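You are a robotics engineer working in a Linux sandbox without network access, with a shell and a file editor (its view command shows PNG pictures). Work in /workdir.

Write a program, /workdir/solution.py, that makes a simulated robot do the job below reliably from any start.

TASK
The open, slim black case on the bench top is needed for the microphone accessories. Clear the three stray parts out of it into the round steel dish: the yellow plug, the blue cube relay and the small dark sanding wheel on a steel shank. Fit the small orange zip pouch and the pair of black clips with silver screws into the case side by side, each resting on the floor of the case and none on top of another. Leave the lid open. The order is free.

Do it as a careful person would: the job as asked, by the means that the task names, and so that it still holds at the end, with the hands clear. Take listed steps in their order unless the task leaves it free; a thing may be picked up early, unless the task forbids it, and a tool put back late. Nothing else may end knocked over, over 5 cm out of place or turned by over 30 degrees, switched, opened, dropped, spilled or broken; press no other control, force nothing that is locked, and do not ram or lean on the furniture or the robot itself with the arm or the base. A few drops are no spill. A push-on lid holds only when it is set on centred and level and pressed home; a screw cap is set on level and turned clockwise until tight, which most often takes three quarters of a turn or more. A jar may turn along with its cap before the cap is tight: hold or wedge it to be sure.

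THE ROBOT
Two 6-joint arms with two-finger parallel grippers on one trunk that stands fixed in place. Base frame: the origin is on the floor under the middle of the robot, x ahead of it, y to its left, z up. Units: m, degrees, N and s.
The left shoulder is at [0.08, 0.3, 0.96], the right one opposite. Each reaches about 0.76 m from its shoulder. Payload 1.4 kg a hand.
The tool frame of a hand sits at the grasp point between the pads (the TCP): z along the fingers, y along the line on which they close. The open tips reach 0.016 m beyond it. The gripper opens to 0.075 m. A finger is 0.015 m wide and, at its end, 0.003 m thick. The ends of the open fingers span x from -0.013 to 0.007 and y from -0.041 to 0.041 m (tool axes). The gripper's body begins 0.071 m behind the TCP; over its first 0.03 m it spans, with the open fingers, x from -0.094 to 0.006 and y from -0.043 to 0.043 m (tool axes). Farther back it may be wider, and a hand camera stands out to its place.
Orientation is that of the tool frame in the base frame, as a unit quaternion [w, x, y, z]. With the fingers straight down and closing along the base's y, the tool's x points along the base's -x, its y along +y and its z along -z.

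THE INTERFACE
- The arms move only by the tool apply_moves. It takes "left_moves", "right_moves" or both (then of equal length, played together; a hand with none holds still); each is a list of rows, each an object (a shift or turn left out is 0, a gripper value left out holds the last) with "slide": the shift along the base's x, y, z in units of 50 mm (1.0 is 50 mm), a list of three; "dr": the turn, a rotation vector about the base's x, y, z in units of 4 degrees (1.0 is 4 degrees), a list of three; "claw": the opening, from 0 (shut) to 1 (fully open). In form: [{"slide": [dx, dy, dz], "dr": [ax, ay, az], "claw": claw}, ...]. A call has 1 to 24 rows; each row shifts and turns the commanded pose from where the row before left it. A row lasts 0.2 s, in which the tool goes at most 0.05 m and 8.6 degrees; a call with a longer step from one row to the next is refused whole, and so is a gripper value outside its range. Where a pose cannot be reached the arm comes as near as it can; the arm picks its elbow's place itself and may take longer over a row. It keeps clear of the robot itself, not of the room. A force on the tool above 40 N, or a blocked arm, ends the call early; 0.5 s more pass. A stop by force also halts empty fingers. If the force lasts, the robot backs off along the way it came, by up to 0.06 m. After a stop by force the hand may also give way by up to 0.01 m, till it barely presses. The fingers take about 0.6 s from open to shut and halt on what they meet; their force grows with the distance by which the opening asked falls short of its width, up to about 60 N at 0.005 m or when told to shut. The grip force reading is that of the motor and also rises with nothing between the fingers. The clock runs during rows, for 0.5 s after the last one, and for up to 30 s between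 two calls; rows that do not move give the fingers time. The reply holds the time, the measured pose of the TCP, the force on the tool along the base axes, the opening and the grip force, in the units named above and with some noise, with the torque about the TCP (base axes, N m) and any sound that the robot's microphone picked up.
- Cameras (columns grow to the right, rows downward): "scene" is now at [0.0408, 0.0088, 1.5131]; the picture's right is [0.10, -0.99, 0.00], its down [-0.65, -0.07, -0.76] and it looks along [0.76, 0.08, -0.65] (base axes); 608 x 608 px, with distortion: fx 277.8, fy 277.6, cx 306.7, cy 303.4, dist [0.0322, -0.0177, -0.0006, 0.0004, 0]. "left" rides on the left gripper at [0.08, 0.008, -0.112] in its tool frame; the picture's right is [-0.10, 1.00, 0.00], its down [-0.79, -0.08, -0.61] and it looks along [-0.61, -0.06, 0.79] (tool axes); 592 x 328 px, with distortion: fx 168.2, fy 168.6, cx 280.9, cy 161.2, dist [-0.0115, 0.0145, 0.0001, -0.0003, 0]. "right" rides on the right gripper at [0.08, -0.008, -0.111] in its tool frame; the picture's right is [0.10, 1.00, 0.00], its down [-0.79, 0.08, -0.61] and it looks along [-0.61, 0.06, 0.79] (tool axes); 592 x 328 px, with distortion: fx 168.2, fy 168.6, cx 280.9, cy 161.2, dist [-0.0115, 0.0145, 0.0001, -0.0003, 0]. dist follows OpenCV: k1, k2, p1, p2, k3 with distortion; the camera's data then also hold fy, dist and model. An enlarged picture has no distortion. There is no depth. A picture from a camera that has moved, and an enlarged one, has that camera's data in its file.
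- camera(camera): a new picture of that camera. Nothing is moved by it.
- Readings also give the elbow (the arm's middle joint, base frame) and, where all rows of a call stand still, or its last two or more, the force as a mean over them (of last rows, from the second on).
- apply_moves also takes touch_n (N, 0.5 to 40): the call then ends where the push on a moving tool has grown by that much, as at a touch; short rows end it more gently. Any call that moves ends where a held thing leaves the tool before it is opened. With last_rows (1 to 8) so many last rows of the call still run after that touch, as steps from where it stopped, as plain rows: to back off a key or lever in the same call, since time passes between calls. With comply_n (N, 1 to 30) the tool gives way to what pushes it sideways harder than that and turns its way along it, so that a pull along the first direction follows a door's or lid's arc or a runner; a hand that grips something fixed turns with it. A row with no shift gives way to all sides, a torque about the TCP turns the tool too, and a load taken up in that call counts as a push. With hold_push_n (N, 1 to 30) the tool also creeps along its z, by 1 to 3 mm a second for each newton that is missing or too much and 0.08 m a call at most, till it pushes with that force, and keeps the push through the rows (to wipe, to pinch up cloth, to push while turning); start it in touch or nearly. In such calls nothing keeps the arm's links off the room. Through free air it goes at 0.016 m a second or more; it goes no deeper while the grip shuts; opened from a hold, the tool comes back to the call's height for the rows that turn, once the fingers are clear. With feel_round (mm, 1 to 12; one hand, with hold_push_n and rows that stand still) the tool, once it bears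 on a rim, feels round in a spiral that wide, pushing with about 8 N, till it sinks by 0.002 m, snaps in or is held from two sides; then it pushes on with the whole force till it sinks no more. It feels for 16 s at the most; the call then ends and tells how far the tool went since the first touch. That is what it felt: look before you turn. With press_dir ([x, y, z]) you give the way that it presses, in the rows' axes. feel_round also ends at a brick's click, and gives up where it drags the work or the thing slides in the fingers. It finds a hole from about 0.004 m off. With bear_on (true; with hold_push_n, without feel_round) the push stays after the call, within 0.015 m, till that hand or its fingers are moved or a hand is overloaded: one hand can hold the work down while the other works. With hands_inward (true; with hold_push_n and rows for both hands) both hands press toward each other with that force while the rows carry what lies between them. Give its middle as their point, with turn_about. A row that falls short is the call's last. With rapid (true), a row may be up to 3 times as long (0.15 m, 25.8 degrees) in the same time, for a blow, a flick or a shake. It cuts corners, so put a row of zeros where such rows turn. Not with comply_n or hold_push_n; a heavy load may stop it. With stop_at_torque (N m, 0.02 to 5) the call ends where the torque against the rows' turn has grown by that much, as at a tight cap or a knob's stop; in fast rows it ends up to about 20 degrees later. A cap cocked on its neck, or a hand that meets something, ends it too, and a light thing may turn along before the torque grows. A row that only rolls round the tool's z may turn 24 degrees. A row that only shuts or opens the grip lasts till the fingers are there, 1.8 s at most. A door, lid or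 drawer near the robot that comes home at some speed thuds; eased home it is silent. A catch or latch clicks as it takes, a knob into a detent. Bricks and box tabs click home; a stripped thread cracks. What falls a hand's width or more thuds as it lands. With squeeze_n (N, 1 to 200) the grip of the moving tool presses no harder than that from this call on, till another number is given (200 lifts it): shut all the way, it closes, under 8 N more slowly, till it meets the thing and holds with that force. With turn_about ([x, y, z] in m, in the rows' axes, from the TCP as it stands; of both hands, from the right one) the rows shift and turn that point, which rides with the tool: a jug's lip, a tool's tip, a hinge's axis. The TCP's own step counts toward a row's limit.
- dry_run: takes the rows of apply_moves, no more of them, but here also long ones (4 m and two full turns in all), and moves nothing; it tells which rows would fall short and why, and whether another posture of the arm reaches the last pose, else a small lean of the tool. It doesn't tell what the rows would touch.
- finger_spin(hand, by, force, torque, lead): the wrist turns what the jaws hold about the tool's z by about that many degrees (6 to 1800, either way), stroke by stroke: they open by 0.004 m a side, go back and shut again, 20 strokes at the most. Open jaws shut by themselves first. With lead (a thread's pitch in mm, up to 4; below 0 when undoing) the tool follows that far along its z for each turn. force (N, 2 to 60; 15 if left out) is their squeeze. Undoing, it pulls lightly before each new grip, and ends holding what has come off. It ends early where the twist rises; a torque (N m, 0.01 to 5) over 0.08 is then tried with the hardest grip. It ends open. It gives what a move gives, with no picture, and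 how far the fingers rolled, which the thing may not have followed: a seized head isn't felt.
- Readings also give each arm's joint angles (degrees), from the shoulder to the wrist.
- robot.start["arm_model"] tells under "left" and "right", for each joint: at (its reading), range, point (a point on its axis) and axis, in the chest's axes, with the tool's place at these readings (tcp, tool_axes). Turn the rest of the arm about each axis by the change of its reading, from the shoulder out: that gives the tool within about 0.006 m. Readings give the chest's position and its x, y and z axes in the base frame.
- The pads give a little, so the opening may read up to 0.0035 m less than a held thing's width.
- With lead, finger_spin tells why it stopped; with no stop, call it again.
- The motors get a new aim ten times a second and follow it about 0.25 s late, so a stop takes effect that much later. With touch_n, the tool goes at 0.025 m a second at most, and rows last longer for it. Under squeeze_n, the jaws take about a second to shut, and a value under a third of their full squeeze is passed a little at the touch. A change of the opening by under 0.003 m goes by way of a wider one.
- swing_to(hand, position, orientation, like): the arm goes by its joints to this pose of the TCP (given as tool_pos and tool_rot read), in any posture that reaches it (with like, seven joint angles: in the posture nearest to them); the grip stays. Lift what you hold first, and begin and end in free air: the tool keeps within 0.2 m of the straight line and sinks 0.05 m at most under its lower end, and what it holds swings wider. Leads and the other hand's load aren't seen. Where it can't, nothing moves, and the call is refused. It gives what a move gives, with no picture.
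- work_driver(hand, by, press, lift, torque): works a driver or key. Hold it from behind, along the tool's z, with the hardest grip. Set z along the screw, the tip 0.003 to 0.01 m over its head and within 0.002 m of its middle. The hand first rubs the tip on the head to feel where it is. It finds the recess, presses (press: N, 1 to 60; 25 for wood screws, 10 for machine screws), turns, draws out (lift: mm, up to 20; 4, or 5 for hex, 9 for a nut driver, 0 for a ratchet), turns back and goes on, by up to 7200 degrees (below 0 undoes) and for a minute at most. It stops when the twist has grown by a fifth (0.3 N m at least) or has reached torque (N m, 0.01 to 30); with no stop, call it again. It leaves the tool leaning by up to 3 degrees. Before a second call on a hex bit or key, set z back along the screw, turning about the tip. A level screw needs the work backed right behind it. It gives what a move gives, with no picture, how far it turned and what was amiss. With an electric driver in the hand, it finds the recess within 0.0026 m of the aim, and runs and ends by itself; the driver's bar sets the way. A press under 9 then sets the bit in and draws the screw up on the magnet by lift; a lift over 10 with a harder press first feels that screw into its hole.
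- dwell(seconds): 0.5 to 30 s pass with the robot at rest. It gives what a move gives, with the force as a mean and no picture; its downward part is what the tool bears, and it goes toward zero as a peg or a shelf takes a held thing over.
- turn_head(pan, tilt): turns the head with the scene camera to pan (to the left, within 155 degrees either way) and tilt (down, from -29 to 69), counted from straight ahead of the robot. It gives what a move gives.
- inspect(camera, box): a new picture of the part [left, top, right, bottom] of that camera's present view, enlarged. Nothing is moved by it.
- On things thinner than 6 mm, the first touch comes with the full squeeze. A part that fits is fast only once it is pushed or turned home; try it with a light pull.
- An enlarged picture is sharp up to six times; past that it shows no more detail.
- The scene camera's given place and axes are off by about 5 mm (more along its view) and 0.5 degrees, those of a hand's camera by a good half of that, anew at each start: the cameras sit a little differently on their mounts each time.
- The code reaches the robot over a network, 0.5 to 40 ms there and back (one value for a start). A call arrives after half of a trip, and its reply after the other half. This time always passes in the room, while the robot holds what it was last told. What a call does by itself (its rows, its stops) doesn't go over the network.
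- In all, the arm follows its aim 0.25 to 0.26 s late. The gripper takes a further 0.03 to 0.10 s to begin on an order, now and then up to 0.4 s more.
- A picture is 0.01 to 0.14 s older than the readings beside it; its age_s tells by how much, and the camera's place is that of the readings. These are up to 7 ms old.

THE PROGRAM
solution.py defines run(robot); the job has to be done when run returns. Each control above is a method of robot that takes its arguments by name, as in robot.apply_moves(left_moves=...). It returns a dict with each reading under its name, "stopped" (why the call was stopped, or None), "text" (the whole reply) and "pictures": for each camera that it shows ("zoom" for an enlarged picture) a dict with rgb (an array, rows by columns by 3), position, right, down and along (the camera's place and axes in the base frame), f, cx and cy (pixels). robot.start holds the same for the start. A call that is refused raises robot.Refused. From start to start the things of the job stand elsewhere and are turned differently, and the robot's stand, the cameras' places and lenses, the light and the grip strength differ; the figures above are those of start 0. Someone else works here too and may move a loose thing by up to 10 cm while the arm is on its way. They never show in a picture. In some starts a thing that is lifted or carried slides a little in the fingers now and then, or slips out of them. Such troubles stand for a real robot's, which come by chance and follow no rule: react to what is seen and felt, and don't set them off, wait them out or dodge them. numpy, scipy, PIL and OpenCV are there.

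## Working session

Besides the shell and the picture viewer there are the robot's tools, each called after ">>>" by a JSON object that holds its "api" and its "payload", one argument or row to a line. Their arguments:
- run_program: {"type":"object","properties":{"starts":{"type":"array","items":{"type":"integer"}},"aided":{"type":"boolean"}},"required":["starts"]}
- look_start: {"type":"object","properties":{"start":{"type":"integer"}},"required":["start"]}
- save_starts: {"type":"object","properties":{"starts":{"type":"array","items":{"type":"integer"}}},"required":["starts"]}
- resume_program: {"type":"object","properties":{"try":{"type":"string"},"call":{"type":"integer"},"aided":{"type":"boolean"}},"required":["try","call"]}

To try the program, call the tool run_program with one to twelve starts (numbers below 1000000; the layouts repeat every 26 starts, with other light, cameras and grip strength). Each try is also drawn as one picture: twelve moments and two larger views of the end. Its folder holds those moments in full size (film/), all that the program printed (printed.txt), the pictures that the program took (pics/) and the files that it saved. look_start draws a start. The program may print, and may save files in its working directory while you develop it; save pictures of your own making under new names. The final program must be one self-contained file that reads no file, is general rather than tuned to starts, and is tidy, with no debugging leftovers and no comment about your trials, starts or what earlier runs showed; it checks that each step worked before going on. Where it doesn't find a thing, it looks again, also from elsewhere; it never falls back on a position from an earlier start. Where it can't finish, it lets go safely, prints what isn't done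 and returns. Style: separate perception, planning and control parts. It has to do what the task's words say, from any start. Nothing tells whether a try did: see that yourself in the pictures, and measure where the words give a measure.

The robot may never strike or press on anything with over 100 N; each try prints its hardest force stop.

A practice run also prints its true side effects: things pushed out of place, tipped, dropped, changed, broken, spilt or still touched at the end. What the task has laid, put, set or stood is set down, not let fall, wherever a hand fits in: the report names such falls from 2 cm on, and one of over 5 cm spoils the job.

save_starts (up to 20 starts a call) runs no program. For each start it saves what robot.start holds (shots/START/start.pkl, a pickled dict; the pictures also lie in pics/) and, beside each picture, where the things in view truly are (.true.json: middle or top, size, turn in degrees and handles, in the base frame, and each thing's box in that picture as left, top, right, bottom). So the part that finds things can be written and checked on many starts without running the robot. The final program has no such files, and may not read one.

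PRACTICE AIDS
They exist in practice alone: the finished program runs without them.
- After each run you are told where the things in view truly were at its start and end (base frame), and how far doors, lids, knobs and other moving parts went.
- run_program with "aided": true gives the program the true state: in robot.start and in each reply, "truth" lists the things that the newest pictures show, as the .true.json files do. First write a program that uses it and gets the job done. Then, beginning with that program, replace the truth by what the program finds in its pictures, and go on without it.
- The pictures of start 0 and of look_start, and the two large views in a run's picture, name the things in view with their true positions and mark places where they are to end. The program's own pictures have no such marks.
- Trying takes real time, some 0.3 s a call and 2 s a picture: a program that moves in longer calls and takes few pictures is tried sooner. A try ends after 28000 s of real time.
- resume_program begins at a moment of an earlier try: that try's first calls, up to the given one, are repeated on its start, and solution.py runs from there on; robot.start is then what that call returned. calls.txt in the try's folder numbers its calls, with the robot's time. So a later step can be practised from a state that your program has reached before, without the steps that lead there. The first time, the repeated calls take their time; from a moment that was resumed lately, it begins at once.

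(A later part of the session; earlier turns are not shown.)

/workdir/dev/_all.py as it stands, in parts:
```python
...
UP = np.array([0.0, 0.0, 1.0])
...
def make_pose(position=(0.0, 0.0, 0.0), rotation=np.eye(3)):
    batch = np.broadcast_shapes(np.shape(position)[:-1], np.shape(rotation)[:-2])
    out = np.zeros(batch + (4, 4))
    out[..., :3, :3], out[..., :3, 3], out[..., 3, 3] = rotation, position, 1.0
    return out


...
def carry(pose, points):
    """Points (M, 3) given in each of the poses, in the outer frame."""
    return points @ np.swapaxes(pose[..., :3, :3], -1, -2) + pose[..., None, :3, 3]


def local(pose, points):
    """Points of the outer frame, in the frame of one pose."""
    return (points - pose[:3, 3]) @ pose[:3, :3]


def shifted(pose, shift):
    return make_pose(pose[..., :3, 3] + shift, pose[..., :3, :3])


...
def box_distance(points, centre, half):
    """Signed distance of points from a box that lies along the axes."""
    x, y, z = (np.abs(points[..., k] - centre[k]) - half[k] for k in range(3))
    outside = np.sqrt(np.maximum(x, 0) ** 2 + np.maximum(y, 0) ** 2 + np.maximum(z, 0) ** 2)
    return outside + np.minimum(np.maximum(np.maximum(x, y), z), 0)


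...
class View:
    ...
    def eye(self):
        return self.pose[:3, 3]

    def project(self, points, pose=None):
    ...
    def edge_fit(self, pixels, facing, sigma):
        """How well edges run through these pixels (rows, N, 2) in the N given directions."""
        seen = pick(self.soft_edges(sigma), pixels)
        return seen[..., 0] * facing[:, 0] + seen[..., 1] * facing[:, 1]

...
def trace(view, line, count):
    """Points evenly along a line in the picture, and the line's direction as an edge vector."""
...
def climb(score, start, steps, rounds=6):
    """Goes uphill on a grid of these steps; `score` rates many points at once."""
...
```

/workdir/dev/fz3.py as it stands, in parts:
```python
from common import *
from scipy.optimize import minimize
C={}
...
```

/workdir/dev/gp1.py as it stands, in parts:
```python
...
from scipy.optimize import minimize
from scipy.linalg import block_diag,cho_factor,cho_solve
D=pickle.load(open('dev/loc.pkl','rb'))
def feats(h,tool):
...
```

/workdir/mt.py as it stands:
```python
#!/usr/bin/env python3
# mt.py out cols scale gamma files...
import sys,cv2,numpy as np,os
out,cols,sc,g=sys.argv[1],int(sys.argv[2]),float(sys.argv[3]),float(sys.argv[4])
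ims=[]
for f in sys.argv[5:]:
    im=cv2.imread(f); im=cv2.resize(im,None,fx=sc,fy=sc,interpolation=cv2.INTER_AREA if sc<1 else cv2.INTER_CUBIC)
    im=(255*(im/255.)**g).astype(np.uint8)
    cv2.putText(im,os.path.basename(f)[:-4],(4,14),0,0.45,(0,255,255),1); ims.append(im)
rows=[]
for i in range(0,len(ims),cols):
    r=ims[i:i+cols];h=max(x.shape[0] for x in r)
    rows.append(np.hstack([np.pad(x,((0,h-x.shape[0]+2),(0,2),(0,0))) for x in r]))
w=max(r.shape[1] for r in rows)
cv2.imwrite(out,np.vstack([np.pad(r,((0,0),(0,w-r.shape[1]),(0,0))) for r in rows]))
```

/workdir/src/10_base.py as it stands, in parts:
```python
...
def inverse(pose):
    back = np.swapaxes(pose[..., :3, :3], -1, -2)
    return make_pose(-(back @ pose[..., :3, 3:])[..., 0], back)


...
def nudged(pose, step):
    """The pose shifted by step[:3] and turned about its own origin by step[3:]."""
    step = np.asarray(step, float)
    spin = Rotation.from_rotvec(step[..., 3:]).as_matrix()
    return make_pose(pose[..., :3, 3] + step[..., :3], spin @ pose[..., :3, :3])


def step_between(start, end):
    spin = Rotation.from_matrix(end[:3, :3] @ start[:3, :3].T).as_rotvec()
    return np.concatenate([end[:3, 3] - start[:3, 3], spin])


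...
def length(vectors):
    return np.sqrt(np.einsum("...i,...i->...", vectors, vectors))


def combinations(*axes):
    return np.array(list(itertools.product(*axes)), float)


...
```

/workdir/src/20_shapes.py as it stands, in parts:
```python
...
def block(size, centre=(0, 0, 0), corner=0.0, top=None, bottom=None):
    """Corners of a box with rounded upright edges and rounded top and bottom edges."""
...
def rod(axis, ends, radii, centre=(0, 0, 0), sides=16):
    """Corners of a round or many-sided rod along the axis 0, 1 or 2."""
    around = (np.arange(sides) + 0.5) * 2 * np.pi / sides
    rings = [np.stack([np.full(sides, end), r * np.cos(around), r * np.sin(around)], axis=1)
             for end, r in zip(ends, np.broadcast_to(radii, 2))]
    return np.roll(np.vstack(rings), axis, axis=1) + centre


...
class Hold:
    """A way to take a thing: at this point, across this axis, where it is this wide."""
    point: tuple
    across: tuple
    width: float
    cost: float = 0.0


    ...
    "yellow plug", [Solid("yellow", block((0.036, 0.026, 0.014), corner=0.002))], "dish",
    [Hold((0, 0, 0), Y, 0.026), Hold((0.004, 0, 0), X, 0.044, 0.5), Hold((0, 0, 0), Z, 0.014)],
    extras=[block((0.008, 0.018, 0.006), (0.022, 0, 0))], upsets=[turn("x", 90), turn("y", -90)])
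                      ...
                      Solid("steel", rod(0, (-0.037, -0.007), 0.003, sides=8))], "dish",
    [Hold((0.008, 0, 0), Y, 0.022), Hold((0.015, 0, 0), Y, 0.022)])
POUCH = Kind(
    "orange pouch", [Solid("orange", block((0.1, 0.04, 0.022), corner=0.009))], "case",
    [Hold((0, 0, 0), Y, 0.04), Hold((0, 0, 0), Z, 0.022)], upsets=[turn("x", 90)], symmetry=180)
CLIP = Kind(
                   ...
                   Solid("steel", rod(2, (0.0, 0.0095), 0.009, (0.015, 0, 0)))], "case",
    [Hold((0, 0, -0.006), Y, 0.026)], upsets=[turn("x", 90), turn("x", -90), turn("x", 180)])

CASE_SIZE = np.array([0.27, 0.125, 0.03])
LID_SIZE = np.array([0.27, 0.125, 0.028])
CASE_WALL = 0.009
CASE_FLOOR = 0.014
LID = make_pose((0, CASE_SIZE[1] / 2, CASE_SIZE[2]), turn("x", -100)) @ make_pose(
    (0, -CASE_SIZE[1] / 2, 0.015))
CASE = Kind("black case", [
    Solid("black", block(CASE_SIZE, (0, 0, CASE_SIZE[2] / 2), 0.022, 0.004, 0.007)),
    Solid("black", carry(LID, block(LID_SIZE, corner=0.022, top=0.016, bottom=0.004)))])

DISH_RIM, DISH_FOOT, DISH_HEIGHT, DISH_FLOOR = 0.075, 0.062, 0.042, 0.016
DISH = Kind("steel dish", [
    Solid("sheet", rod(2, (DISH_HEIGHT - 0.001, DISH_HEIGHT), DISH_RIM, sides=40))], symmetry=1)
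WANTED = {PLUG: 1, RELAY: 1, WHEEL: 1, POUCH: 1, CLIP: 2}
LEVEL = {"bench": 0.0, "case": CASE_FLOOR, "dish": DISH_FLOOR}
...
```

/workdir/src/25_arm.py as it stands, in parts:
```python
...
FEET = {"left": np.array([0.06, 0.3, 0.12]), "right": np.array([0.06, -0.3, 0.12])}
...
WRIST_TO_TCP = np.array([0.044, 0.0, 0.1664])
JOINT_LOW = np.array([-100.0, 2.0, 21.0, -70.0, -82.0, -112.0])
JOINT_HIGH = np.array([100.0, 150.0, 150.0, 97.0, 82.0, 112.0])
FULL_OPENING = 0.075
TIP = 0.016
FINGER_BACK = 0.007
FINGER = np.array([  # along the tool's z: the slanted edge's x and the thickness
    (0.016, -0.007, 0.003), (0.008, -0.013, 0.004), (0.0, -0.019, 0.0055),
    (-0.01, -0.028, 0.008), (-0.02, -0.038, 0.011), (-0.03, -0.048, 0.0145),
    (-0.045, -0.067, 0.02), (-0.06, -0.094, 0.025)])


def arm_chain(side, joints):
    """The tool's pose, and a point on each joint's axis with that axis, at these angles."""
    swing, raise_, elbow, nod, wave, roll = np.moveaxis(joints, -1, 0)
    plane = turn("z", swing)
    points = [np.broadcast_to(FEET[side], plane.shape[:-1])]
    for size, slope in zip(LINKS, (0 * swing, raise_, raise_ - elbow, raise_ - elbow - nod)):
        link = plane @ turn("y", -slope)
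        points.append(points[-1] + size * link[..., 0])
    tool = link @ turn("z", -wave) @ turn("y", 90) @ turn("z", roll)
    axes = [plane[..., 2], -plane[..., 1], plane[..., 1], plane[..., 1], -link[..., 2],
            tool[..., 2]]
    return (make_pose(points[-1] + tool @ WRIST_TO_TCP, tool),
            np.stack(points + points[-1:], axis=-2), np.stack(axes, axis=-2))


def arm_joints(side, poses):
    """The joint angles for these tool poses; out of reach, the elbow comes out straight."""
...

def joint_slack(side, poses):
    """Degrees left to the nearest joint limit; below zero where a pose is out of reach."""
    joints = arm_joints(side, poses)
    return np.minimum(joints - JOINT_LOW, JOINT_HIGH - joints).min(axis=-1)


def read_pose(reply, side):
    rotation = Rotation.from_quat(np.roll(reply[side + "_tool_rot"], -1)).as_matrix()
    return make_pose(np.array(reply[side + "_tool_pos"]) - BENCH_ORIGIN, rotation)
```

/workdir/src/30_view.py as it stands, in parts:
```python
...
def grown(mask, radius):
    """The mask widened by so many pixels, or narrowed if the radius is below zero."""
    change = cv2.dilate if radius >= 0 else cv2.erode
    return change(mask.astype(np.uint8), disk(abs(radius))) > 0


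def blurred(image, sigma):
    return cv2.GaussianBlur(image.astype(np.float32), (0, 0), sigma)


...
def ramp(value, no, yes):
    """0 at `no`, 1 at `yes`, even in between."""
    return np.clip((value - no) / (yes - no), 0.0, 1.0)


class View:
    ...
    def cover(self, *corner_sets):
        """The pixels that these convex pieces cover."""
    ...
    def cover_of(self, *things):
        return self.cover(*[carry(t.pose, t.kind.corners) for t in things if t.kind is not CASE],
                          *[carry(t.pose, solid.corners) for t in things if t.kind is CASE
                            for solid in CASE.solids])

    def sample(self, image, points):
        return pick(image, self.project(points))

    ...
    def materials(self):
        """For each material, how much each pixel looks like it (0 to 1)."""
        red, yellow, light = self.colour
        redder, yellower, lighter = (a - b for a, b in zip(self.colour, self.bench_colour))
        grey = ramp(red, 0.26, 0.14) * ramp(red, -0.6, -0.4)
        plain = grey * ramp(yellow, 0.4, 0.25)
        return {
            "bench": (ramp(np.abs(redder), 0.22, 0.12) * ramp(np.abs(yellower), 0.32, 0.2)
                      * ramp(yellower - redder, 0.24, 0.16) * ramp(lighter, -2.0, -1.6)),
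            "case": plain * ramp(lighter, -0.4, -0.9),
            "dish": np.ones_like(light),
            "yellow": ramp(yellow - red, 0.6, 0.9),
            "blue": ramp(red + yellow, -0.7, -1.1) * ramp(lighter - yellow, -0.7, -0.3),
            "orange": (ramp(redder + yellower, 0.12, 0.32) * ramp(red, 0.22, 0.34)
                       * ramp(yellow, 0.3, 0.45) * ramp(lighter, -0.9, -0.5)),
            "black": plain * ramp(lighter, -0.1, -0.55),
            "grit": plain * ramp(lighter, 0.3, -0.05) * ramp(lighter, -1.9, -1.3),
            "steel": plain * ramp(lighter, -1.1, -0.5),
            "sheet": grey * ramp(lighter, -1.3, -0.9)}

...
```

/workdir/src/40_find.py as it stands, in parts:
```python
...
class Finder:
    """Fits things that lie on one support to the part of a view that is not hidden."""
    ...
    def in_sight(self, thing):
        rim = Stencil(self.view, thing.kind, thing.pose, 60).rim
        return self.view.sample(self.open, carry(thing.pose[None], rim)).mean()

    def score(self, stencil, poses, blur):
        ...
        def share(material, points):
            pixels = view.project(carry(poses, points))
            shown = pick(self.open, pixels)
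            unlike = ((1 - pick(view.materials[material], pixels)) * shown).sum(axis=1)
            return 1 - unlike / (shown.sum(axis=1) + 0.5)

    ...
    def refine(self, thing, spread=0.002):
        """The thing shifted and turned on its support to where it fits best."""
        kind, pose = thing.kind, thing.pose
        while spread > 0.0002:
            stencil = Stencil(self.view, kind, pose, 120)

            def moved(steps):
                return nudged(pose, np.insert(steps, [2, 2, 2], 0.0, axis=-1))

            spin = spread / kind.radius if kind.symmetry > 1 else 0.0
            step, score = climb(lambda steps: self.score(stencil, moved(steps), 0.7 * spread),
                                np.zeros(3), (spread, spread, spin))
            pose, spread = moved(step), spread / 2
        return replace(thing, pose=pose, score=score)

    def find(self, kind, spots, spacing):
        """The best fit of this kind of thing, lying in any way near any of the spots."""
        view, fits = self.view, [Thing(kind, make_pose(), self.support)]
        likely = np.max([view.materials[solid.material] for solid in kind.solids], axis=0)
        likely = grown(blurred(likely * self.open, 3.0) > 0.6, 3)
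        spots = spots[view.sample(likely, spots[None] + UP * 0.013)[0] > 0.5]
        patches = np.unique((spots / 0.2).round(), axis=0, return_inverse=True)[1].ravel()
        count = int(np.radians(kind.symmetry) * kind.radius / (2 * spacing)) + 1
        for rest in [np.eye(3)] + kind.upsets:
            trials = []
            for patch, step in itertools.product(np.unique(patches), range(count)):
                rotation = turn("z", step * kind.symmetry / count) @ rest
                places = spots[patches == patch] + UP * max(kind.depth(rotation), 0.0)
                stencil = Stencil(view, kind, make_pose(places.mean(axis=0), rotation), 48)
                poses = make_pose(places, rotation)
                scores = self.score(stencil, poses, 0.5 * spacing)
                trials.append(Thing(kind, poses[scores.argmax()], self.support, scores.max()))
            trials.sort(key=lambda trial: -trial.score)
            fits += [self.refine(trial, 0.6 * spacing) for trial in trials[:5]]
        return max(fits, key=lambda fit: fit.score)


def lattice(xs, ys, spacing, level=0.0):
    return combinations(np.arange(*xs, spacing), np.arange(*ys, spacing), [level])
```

View /workdir/v/a.png

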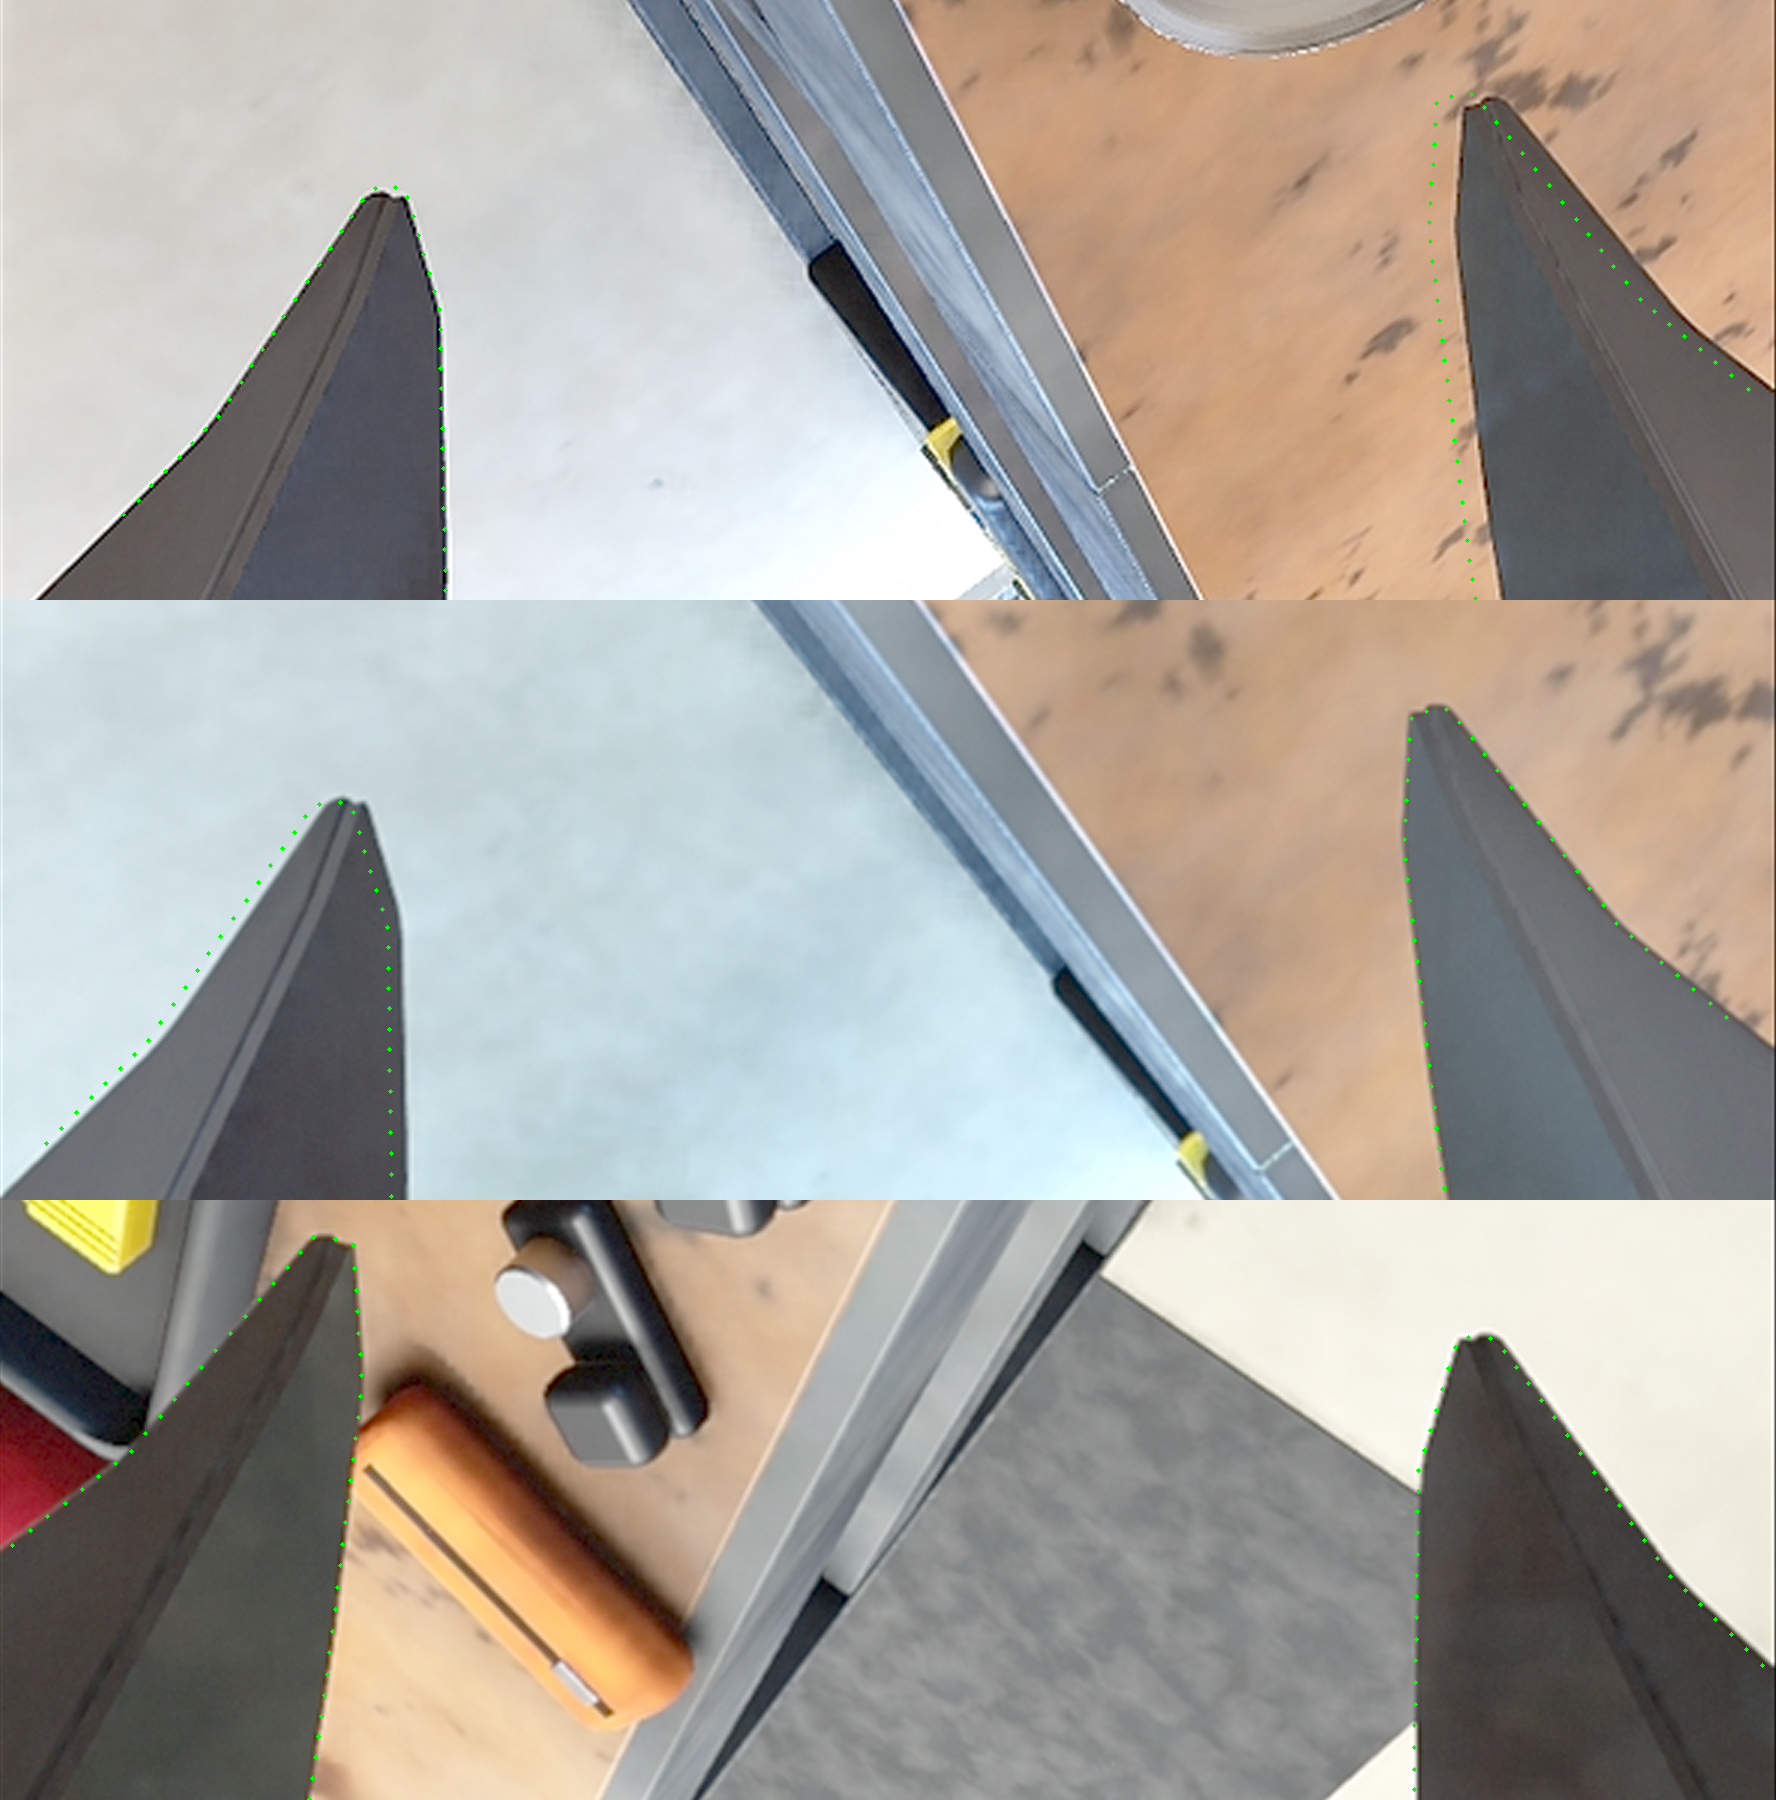

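```bash
cd /workdir && cat >> src/50_locate.py <<'E'
def find_fingers(views, opening):
    """By what step a hand's camera sits off its given pose, judged by the fingertips in
    enlarged views whose poses are given in the tool's frame."""
    view, tips, pixels = views[0], [], []
    for side in (-1, 1):
        points, facing = trace(view, (FINGER_OUTLINE + [0, opening / 2, 0]) * [1, side, 1], 60)
        outline = view.project(points)

        def score(shifts, sigma):
            return sum(v.edge_fit(outline + shifts[:, None], facing, sigma).mean(1) for v in views)

        shifts = combinations(range(-50, 51, 2), range(-50, 51, 2))
        shift, _ = climb(lambda s: score(s, 1.4), shifts[score(shifts, 1.4).argmax()], (0.25, 0.25))
        tips.append(points.mean(axis=0))
        pixels.append(view.project(tips[-1]) + shift)

    def misfit(step):
        off = view.project(np.array(tips), nudged(view.pose, step)) - pixels
        return np.concatenate([off.ravel() / 0.5, step[:3] / 0.003, step[3:] / 0.005])

    return least_squares(misfit, np.zeros(6), x_scale=0.003).x


class ArmErrors:
    """Learns from camera fixes how the true pose of a tool differs from the pose read."""

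    JOINT_OFFSETS = np.array([0.4, 0.3, 0.5, 2.3, 2.0, 2.3])  # expected sizes, in degrees
    JOINT_SAG = np.array([0.0, 1.2, 1.0, 4.0, 13.0, 0.0])     # degrees a metre of lever
    NEARBY = np.array([20.0, 20.0, 30.0, 30.0, 40.0, 60.0])   # postures that err alike

    def __init__(self, side):
        self.side, self.postures, self.effects, self.errors, self.doubts = side, [], [], [], []

    def causes(self, read):
        """The posture, and the step of the tool that each cause of error would give in it."""
        joints = arm_joints(self.side, read)
        _, points, axes = arm_chain(self.side, joints)
        tcp, middle = read[:3, 3], np.array([0.55, 0.1, 0.0])

        def turning(about, through):
            return np.radians(np.hstack([np.cross(about, tcp - through), about]))

        def shifting(by):
            return np.hstack([by, np.zeros_like(by)])

        levers = np.cross(axes, (tcp + points[-1]) / 2 - points)[:, 2]
        return joints, np.vstack([
            shifting(0.009 * np.eye(3)), 0.6 * turning(np.eye(3), middle),
            shifting(0.01 * (tcp - middle)[None]), shifting(0.002 * read[:3, :3].T),
            0.25 * turning(read[:3, :3].T, points[-1]),
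            self.JOINT_OFFSETS[:, None] * turning(axes, points),
            (self.JOINT_SAG * levers)[:, None] * turning(axes, points)]).T

    def kinship(self, joints, effect):
        """The covariance of the error in one posture with the errors of all fixes."""
        near = np.exp(-0.5 * length((np.array(self.postures) - joints) / self.NEARBY) ** 2)
        unexplained = np.diag([0.0012] * 3 + [0.004] * 3) ** 2
        return effect @ np.vstack(self.effects).T + np.kron(near, unexplained)

    def learn(self, read, true, doubt):
        joints, effect = self.causes(read)
        self.postures.append(joints)
        self.effects.append(effect)
        self.errors.append(step_between(read, true))
        self.doubts.append(2 * doubt + np.diag([0.0005] * 3 + [0.002] * 3) ** 2)
        gram = np.vstack([self.kinship(*fix) for fix in zip(self.postures, self.effects)])
        self.weights = np.linalg.solve(gram + block_diag(*self.doubts), np.ravel(self.errors))

    def error(self, read):
        return self.kinship(*self.causes(read)) @ self.weights if self.errors else np.zeros(6)

    def truth(self, read):
        return nudged(read, self.error(read))

    def reading(self, true):
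        read = true
        for _ in range(3):
            read = nudged(true, -self.error(read))
        return read


E
python3 - <<'E'
s=open('/workdir/src/25_arm.py').read()
s=s.replace('''

def arm_chain''','''FINGER_OUTLINE = np.array([  # a fingertip as the hand's camera sees it
    (7, 11, -20), (7, 7.2, -10), (7, 5.5, 0), (7, 2.6, 16), (7, 0, 16), (-4.2, 0, 16),
    (-17.8, 0, 0)]) / 1000


def arm_chain''',1).replace('0.025)])\n\nFINGER_O','0.025)])\nFINGER_O')
open('/workdir/src/25_arm.py','w').write(s)
s=open('/workdir/src/10_base.py').read()
s=s.replace('from scipy.optimize','from scipy.linalg import block_diag\nfrom scipy.optimize')
open('/workdir/src/10_base.py','w').write(s)
E
sed -n '1,9p' dev/fz2.py > dev/fz3.py; cat >> dev/fz3.py <<'E'
A=[]
for k in C:
    f=lambda ws:(ws[0].pose@inverse(nudged(ws[0].pose,find_fingers(ws,.075))))[:3,3]*1e3
    a=f(C[k]);A.append(a);print(k,a,f(C[k][:1])-a,f(C[k][1:])-a)
print(np.mean(A,0),np.std(A,0))
E
python3 dev/fz3.py
```

```text
(3, 'left') [-3.31 -0.47 -2.18] [ 0.05 -0.02 -0.07] [-0.29  0.47 -0.17]
(3, 'right') [ 1.56 -0.02 -1.02] [ 0.    0.03 -0.09] [ 0.53  0.13 -0.13]
(5, 'left') [-3.2   1.66 -0.03] [-0.01  0.   -0.03] [0.52 0.26 0.36]
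(5, 'right') [-1.81  0.96  1.08] [-0.27 -0.02  0.08] [ 0.45  0.09 -0.39]
(10, 'left') [-4.02 -1.49 -1.2 ] [0.08 0.01 0.02] [-0.67  1.18 -0.38]
(10, 'right') [ 0.81  1.39 -0.67] [ 0.01  0.02 -0.1 ] [-0.3  -0.28  0.22]
(11, 'left') [-5.19  1.03 -0.16] [ 0.05  0.03 -0.07] [-0.15  1.72 -0.39]
(11, 'right') [ 0.68  0.42 -0.23] [-0.06  0.08  0.06] [-0.57 -1.1   0.27]
(12, 'left') [2.07 0.75 1.38] [ 0.03 -0.02 -0.09] [-0.07  1.04  0.08]
(12, 'right') [-3.88  3.19 -1.56] [-0.03  0.01 -0.  ] [-1.22  0.72 -0.32]
(13, 'left') [-1.27  1.28  0.52] [0. 0. 0.] [0.04 1.1  0.16]
(13, 'right') [ 1.91 -0.65  0.68] [-0.02  0.03 -0.14] [ 0.42  0.84 -0.09]
(15, 'left') [ 1.5  -2.17 -3.11] [ 0.11 -0.01 -0.07] [-0.22  0.59 -0.11]
(15, 'right') [ 0.51 -2.18 -0.79] [-0.05  0.01 -0.01] [-0.06 -0.72 -0.32]
(20, 'left') [-4.07  0.63 -1.55] [0.06 0.01 0.04] [-0.25  1.15 -0.02]
(20, 'right') [ 4.09 -2.44 -2.04] [-0.05  0.03  0.08] [-0.57  0.8  -0.07]
(21, 'left') [-1.75  1.5   1.31] [-0.    0.02 -0.09] [0.37 0.6  0.25]
(21, 'right') [-0.43  1.24  0.89] [-0.11  0.06  0.13] [ 0.24 -1.31  0.37]
(22, 'left') [-6.52 -1.74  0.96] [0.1  0.01 0.04] [ 0.34  1.18 -0.04]
(22, 'right') [ 0.94  0.17 -3.11] [-0.06  0.01 -0.04] [-0.64  0.8  -0.22]
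(24, 'left') [-3.65 -0.84  1.41] [0.05 0.01 0.01] [0.32 1.11 0.03]
(24, 'right') [-1.62  0.55 -5.58] [-0.17  0.02 -0.09] [-0.28  0.97 -0.1 ]
(25, 'left') [-0.86 -1.7  -2.69] [ 0.06 -0.02 -0.08] [-0.17  0.34 -0.31]
(25, 'right') [-0.25 -2.04 -1.91] [-0.01  0.02  0.1 ] [ 0.01  0.9  -0.49]
[-1.16 -0.04 -0.82] [2.61 1.48 1.73]
```

```bash
cd /workdir && ls runs/006_start0/film && python3 mt.py v/b.png 2 1 0.8 $(ls runs/006_start0/film/*.png | sed -n '2p;5p;8p;13p')
```

```text
00_0s.png
01_19s.png
02_42s.png
03_58s.png
04_73s.png
05_96s.png
06_115s.png
07_143s.png
08_178s.png
09_210s.png
10_260s.png
11_303s.png
```

View /workdir/runs/006_start0/film.png

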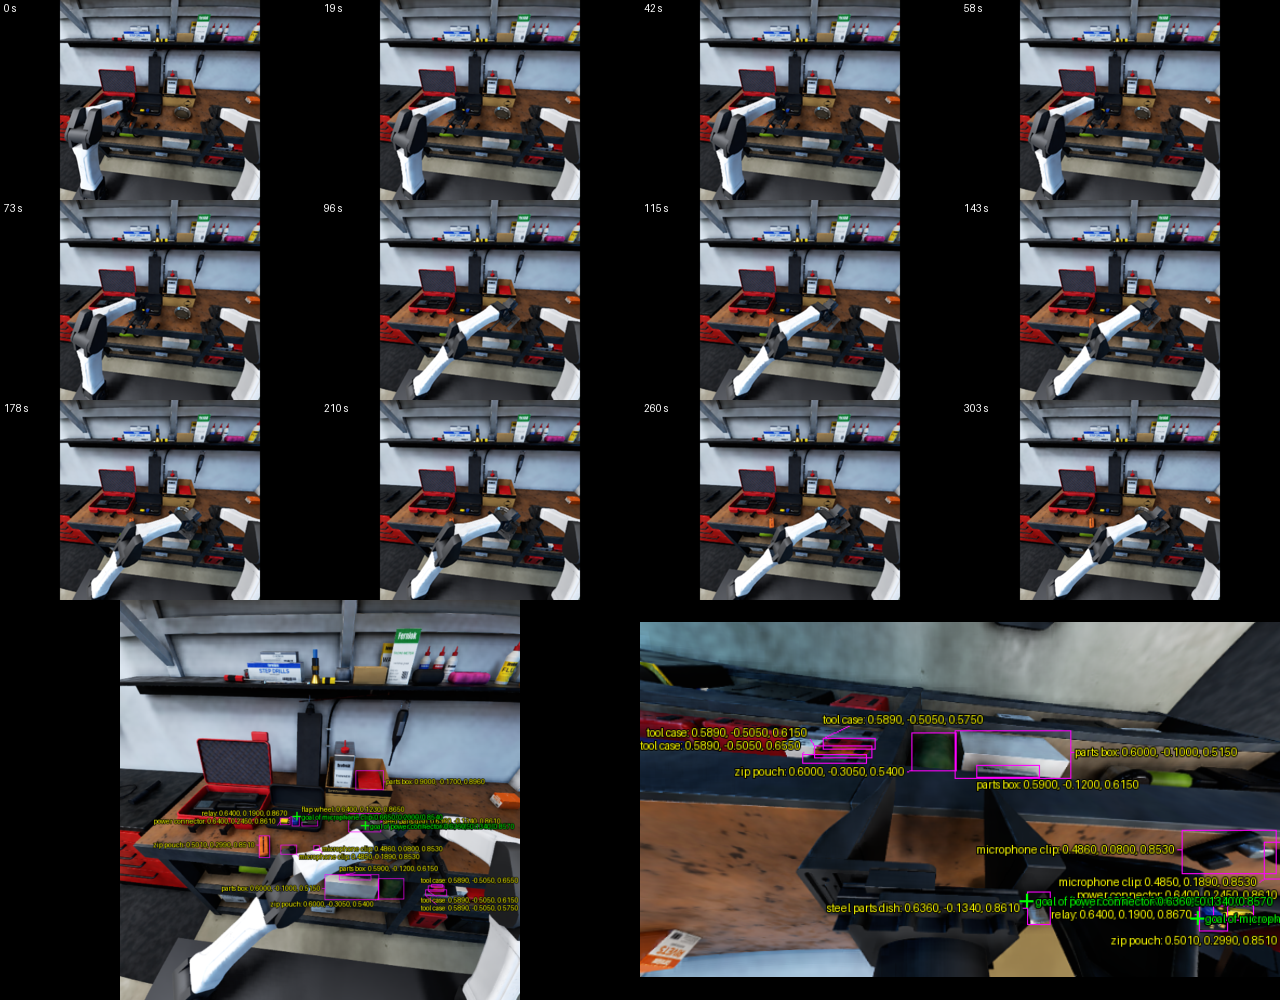

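```bash
cd /workdir && python3 - <<'E'
s=open('src/25_arm.py').read()
s=s.replace('JOINT_LOW = np.array([-100.0, 2.0, 21.0, -70.0, -82.0, -112.0])\nJOINT_HIGH = np.array([100.0, 150.0, 150.0, 97.0, 82.0, 112.0])','JOINT_LOW = np.array([-80.0, 2.0, 26.0, -65.0, -80.0, -109.0])\nJOINT_HIGH = np.array([80.0, 150.0, 140.0, 93.0, 80.0, 109.0])')
a=s.index('def joint_slack');b=s.index('def read_pose')
s=s[:a]+'''def finger_points(opening):
    """Points on the outer faces of both fingers and on the edges of their pads."""
    points = []
    for z in (0.016, 0.009, 0.002, -0.006, -0.014, -0.022, -0.031, -0.04, -0.05, -0.06):
        slant, thickness = (np.interp(-z, -FINGER[:, 0], FINGER[:, k]) for k in (1, 2))
        across = np.linspace(slant, FINGER_BACK, int((FINGER_BACK - slant) / 0.022) + 2)
        points += [(x, thickness, z) for x in across]
        points += [(x, 0.0, z) for x in (slant, FINGER_BACK) if z > 0.01 or -0.035 < z < -0.02]
    points = np.array(points) + [0, opening / 2, 0]
    return np.vstack([points, points * [1, -1, 1]])


def hand_balls(opening):
    """Centres, in the tool's frame, and radii of balls that hold the hand and room around it."""
    fingers = finger_points(opening)
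    parts = [(fingers, np.clip(-0.15 * fingers[:, 2] - 0.002, 0.0, 1.0)),
             (combinations(np.linspace(-0.09, 0.002, 5), (-0.04, 0, 0.04), (-0.075, -0.097)), 0.014),
             (combinations([-0.044], [0], (-0.11, -0.14, -0.17)), 0.04),
             (combinations((0.01, 0.035, 0.06), [0], [-0.122]), 0.02),
             (combinations([0.088], [0], [-0.122]), 0.034)]
    return (np.vstack([centres for centres, _ in parts]),
            np.concatenate([np.broadcast_to(radii, len(centres)) for centres, radii in parts]))


def link_balls(side, joints):
    """Centres of balls that hold the forearm and the motors of the wrist."""
    _, points, axes = arm_chain(side, joints)
    elbow, neck, wrist, motor = (*np.moveaxis(points[..., 2:5, :], -2, 0), -axes[..., 4, :])
    return np.stack([neck + part * (elbow - neck) for part in (0.0, 0.25, 0.5, 0.75)]
                    + [wrist + 0.07 * motor, (neck + wrist) / 2 + 0.04 * motor], axis=-2)


'''+s[b:]
s=s.replace('FULL_OPENING','LINK_RADIUS = 0.05\nFULL_OPENING',1)
open('src/25_arm.py','w').write(s)

s=open('src/30_view.py').read()
s=s.replace('"sheet": grey * ramp(lighter, -1.3, -0.9)}','"sheet": 0.6 + 0.4 * grey * ramp(lighter, -1.3, -0.9)}')
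open('src/30_view.py','w').write(s)
s=open('src/40_find.py').read()
s=s.replace('blurred(likely * self.open, 3.0) > 0.6','blurred(likely * self.open, 3.0) > 0.55')
s=s.replace("        return replace(thing, pose=pose, score=score)","        return replace(thing, pose=pose, score=score * (1.0 if pose[2, 2] > 0.9 else 0.7))")
s=s.replace("return 1 - unlike / (shown.sum(axis=1) + 0.5)","return 1 - (unlike + 0.4) / (shown.sum(axis=1) + 1.0)")
open('src/40_find.py','w').write(s)

s=open('src/20_shapes.py').read()
s=s.replace('''    cost: float = 0.0
''','''    play: float = 0.0     # so far to either side it may be taken as well
    cost: float = 0.0
    round: bool = False   # the fingers need not close along a level line
''')
s=s.replace('[Hold((0, 0, 0), Y, 0.026), Hold((0.004, 0, 0), X, 0.044, 0.5), Hold((0, 0, 0), Z, 0.014)]','[Hold((0, 0, 0), Y, 0.026, 0.005), Hold((0.004, 0, 0), X, 0.044, cost=1.0),\n     Hold((0, 0, 0), Z, 0.014)]')
s=s.replace('[Hold((0.008, 0, 0), Y, 0.022), Hold((0.015, 0, 0), Y, 0.022)]','[Hold((0.013, 0, 0), Y, 0.022, 0.008, round=True)]')
s=s.replace('[Hold((0, 0, 0), Y, 0.04), Hold((0, 0, 0), Z, 0.022)], upsets','[Hold((0, 0, 0), Y, 0.04, 0.012), Hold((0, 0, 0), Z, 0.022, 0.012)],\n    upsets')
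s=s.replace('[Hold((0, 0, -0.006), Y, 0.026)], upsets','[Hold((-0.002, 0, -0.005), Y, 0.026, 0.01), Hold((-0.017, 0, 0), Z, 0.026)],\n    upsets')
open('src/20_shapes.py','w').write(s)

s=open('src/50_locate.py').read()
s=s.replace('''    def error(self''','''    def stand(self):
        """The pose that takes the arm as it is read to where it truly stands."""
        if not self.errors:
            return make_pose()
        causes = np.vstack(self.effects).T @ self.weights
        middle = make_pose(self.MIDDLE)
        step = np.concatenate([self.SHIFT * causes[:3], np.radians(self.TILT * causes[3:6])])
        return nudged(middle, step) @ inverse(middle)

    def error(self''')
s=s.replace('''    JOINT_OFFSETS''','''    MIDDLE = np.array([0.55, 0.1, 0.0])
    SHIFT, TILT = 0.009, 0.6                                  # of the whole arm, about MIDDLE
    JOINT_OFFSETS''',1).replace("tcp, middle = read[:3, 3], np.array([0.55, 0.1, 0.0])","tcp = read[:3, 3]").replace("shifting(0.009 * np.eye(3)), 0.6 * turning(np.eye(3), middle)","shifting(self.SHIFT * np.eye(3)), self.TILT * turning(np.eye(3), self.MIDDLE)").replace("(tcp - middle)","(tcp - self.MIDDLE)")
open('src/50_locate.py','w').write(s)
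E
cat > src/45_scene.py <<'E'
# ======================================================================================
# Perception: what lies where
# ======================================================================================

BENCH_EDGE = 0.45
WORK_X, WORK_Y = (0.44, 0.86), (-0.42, 0.56)
CASE_INSIDE = CASE_SIZE - [2 * CASE_WALL, 2 * CASE_WALL, 0]
OPENINGS = {"case": block((*CASE_INSIDE[:2], 0.015), (0, 0, CASE_SIZE[2] + 0.0075)),
            "dish": rod(2, (DISH_HEIGHT, DISH_HEIGHT + 0.005), DISH_RIM - 0.004, sides=24)}


class Clutter:
    """The parts of the bench that are taken up by things which are no part of the job."""

    CELL = 0.002

    def __init__(self, view, explained):
        xs, ys = np.arange(0.3, 1.0, self.CELL), np.arange(-0.7, 0.8, self.CELL)
        cells = np.dstack(np.broadcast_arrays(xs[:, None], ys, 0.0))
        foreign = (view.materials["bench"] < 0.3) & ~grown(explained, 8)
        taken = (view.sample(foreign, cells) > 0.5) & (cells[..., 0] > BENCH_EDGE + 0.03)
        free = ~grown(grown(taken, -6), 6)
        self.corner = cells[0, 0, :2]
        self.distances = self.CELL * (cv2.distanceTransform(free.astype(np.uint8), cv2.DIST_L2, 5) - 1)

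    def distance(self, points):
        cells = ((points[..., :2] - self.corner) / self.CELL).round().astype(int)
        cells = np.clip(cells, 0, np.array(self.distances.shape) - 1)
        return self.distances[cells[..., 0], cells[..., 1]]


class Scene:
    """What is known of the things on the bench."""

    FOUND = 0.25  # the score from which a fit counts

    def __init__(self):
        self.vessels = {"case": None, "dish": None}
        self.things = []
        self.clutter = None

    @property
    def everything(self):
        return [vessel for vessel in self.vessels.values() if vessel] + self.things

    def missing(self):
        return [kind for kind, count in WANTED.items()
                for _ in range(count - sum(thing.kind is kind for thing in self.things))]

    def finder(self, view, hidden, support, target=None):
        """A finder to which all is hidden that the other known things explain or conceal."""
        hidden = hidden | grown(view.cover_of(*[t for t in self.things if t is not target]), 3)
        home = self.vessels.get(support)
        for vessel in self.vessels.values():
            if vessel and vessel is not home and vessel is not target and (
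                    not home or length(vessel.position - view.eye) < length(home.position - view.eye)):
                hidden |= view.cover_of(vessel)
        if home:
            hidden |= ~view.cover(carry(home.pose, OPENINGS[support]))
        if support == "case" and local(home.pose @ LID, view.eye)[2] > 0:
            hidden |= view.cover(carry(home.pose, CASE.solids[1].corners))
        return Finder(view, support, hidden)

    def spots(self, support, spacing):
        """A grid of places on a support."""
        if support == "bench":
            spots = lattice(WORK_X, WORK_Y, spacing)
            return spots[self.clutter.distance(spots) > 0] if self.clutter else spots
        x, y = OPENINGS[support].max(axis=0)[:2] - 0.008
        spots = lattice((-x, x), (-y, y), spacing, LEVEL[support])
        spots = spots[length(spots[:, :2]) < x] if support == "dish" else spots
        return carry(self.vessels[support].pose, spots)

    def recheck(self, view, hidden, thing):
        """The thing as it fits near its known place, or None if the view hardly shows that."""
        finder = self.finder(view, hidden, thing.support, thing)
        return finder.refine(thing) if finder.in_sight(thing) > 0.5 else None

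    def unchanged(self, thing, fit):
        return fit is None or (fit.score > max(self.FOUND, 0.7 * thing.score)
                               and apart(thing, fit) < 0.0015)

    def find_vessels(self, view, hidden):
        for name, kind, spacing in (("case", CASE, 0.008), ("dish", DISH, 0.004)):
            known = self.vessels[name]
            if known and self.unchanged(known, self.recheck(view, hidden, known)):
                continue
            fit = self.finder(view, hidden, "bench", known).find(
                kind, lattice(WORK_X, WORK_Y, spacing), spacing)
            if fit.score > self.FOUND:
                self.move_vessel(name, fit)

    def move_vessel(self, name, vessel):
        """Notes the new place of the case or the dish; what lies in it has gone along."""
        for thing in self.things:
            if thing.support == name:
                thing.pose = vessel.pose @ inverse(self.vessels[name].pose) @ thing.pose
        self.vessels[name] = vessel

    def forget_what_is_gone(self, view, hidden):
        self.things = [thing for thing in self.things
                       if self.unchanged(thing, self.recheck(view, hidden, thing))]

    def find_missing(self, view, hidden, supports=tuple(LEVEL)):
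        for kind in self.missing():
            fits = []
            for support in supports:
                finder = self.finder(view, hidden, support)
                fit = finder.find(kind, self.spots(support, 0.003), 0.003)
                if fit.score > self.FOUND and finder.in_sight(fit) > 0.55:
                    fits.append(fit)
            if fits:
                self.things.append(max(fits, key=lambda fit: fit.score))


def apart(thing, other):
    """How far the farthest corner of a thing lies from the same corner of the other."""
    return length(carry(thing.pose, thing.kind.corners) - carry(other.pose, thing.kind.corners)).max()


E
cat > src/60_room.py <<'E'
# ======================================================================================
# Planning: free room and ways through it
# ======================================================================================

FLOOR_GIVE = 0.008  # floors count as this much lower, since touching them does no harm


def slab_distance(aside, above):
    """Distance from a body, given how far points lie beside it and above its top."""
    return np.hypot(np.maximum(aside, 0), np.maximum(above, 0)) + np.minimum(np.maximum(aside, above), 0)


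def body_distance(thing, points):
    points = local(thing.pose, points)
    x, y, z = points[..., 0], points[..., 1], points[..., 2]
    if thing.kind is CASE:
        half = CASE_SIZE / 2 - CASE_CORNER
        outside = slab_distance(np.abs(x) - half[0], np.abs(y) - half[1]) - CASE_CORNER
        pieces = [slab_distance(np.maximum(outside, -outside - CASE_WALL), z - CASE_SIZE[2]),
                  slab_distance(outside, z - CASE_FLOOR + FLOOR_GIVE),
                  box_distance(local(LID, points), (0, 0, 0), LID_SIZE / 2)]
    elif thing.kind is DISH:
        out = np.hypot(x, y)
        wall = np.interp(z, (DISH_FLOOR, DISH_HEIGHT), (DISH_FOOT, DISH_RIM - 0.005))
        pieces = [slab_distance(np.maximum(out - DISH_RIM, wall - out), z - DISH_HEIGHT),
                  slab_distance(out - DISH_RIM, z - DISH_FLOOR + FLOOR_GIVE)]
    else:
        pieces = [box_distance(points, *box) for box in thing.kind.boxes]
    return np.min(pieces, axis=0)


@dataclass
class Room:
    """The bench with the things that a hand has to keep clear of."""
    things: list
    clutter: Clutter

    AMPLE = 0.04  # greater distances are not told apart

    def without(self, *things):
        return replace(self, things=[t for t in self.things if t not in things])

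    def adding(self, *things):
        return replace(self, things=self.things + list(things))

    def distance(self, points):
        distance = np.minimum(points[..., 2] + FLOOR_GIVE, self.clutter.distance(points))
        for thing in self.things:
            near = length(points - thing.position) < thing.kind.radius + self.AMPLE + (
                0.12 if thing.kind is CASE else 0.02)
            distance[near] = np.minimum(distance[near], body_distance(thing, points[near]))
        return distance


@dataclass
class Mover:
    """An arm as the planner sees it: where it stands, how open it is and what it holds."""
    side: str
    stand: np.ndarray
    opening: float = FULL_OPENING
    load: np.ndarray = field(default_factory=lambda: np.zeros((0, 3)))

    def joints(self, poses):
        return arm_joints(self.side, inverse(self.stand) @ poses)

    def poses(self, joints):
        return self.stand @ arm_chain(self.side, joints)[0]

    def slack(self, poses):
        """Degrees left to the nearest joint limit; below zero where a pose is out of reach."""
        joints = self.joints(poses)
        return np.minimum(joints - JOINT_LOW, JOINT_HIGH - joints).min(axis=-1)

    def clearance(self, room, poses):
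        centres, radii = hand_balls(self.opening)
        links = link_balls(self.side, self.joints(poses))
        points = np.concatenate([carry(poses, np.vstack([centres, self.load])),
                                 carry(self.stand, links)], axis=-2)
        radii = np.concatenate([radii, np.zeros(len(self.load)), np.full(6, LINK_RADIUS)])
        return np.minimum((room.distance(points) - radii).min(axis=-1), room.AMPLE)

    def leg(self, start, end):
        """Poses on a straight line, turned as the joints would turn the tool between its ends."""
        first, last = self.joints(start), self.joints(end)
        count = int(max(length(end[:3, 3] - start[:3, 3]) / 0.01, np.abs(last - first).max() / 3)) + 2
        return make_pose(np.linspace(start[:3, 3], end[:3, 3], count),
                         self.poses(np.linspace(first, last, count))[:, :3, :3])

    def drawn_back(self, pose, up, back):
        """The pose raised and drawn toward the shoulder, at least as far as the reach needs."""
        inward = (FEET[self.side] - pose[:3, 3]) * [1, 1, 0]
        poses = shifted(pose, up * UP + np.outer(back + np.arange(0, 0.2, 0.005),
                                                 inward / length(inward)))
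        return poses[np.argmax(self.slack(poses) > min(self.slack(pose), 2.0) - 1)]

    def way(self, room, start, end):
        """The lowest of some ways from start to end that keeps clear, or None."""
        ends = self.clearance(room, np.array([start, end]))
        for up, back, both in itertools.product((0, 0.02, 0.05, 0.09, 0.14), (0, 0.04, 0.1, 0.2),
                                                ((1, 0), (0, 1), (1, 1))):
            stops = [self.drawn_back(pose, up, back) for pose, used in zip((start, end), both) if used]
            way = np.concatenate([self.leg(a, b) for a, b in itertools.pairwise([start, *stops, end])])
            needed = np.minimum(0.012, np.min(
                [end_room - 0.002 + 0.2 * length(way[:, :3, 3] - pose[:3, 3])
                 for end_room, pose in zip(ends, (start, end))], axis=0))
            over_bench = way[:, 0, 3].min() > min(start[0, 3], end[0, 3], BENCH_EDGE + 0.04) - 0.005
            if ((over_bench or not len(self.load))
                    and self.slack(way).min() > min(self.slack(start), 0.0) - 3
                    and (self.clearance(room, way) > needed).all()):
                return way
        return None


E
sed -i 's/^CASE_WALL = 0.009/CASE_CORNER = 0.022\nCASE_WALL = 0.009/; s/2), 0.022, 0.004, 0.007)/2), CASE_CORNER, 0.004, 0.007)/; s/corner=0.022, top=0.016/corner=CASE_CORNER, top=0.016/' src/20_shapes.py
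```

```text
(no output)
```

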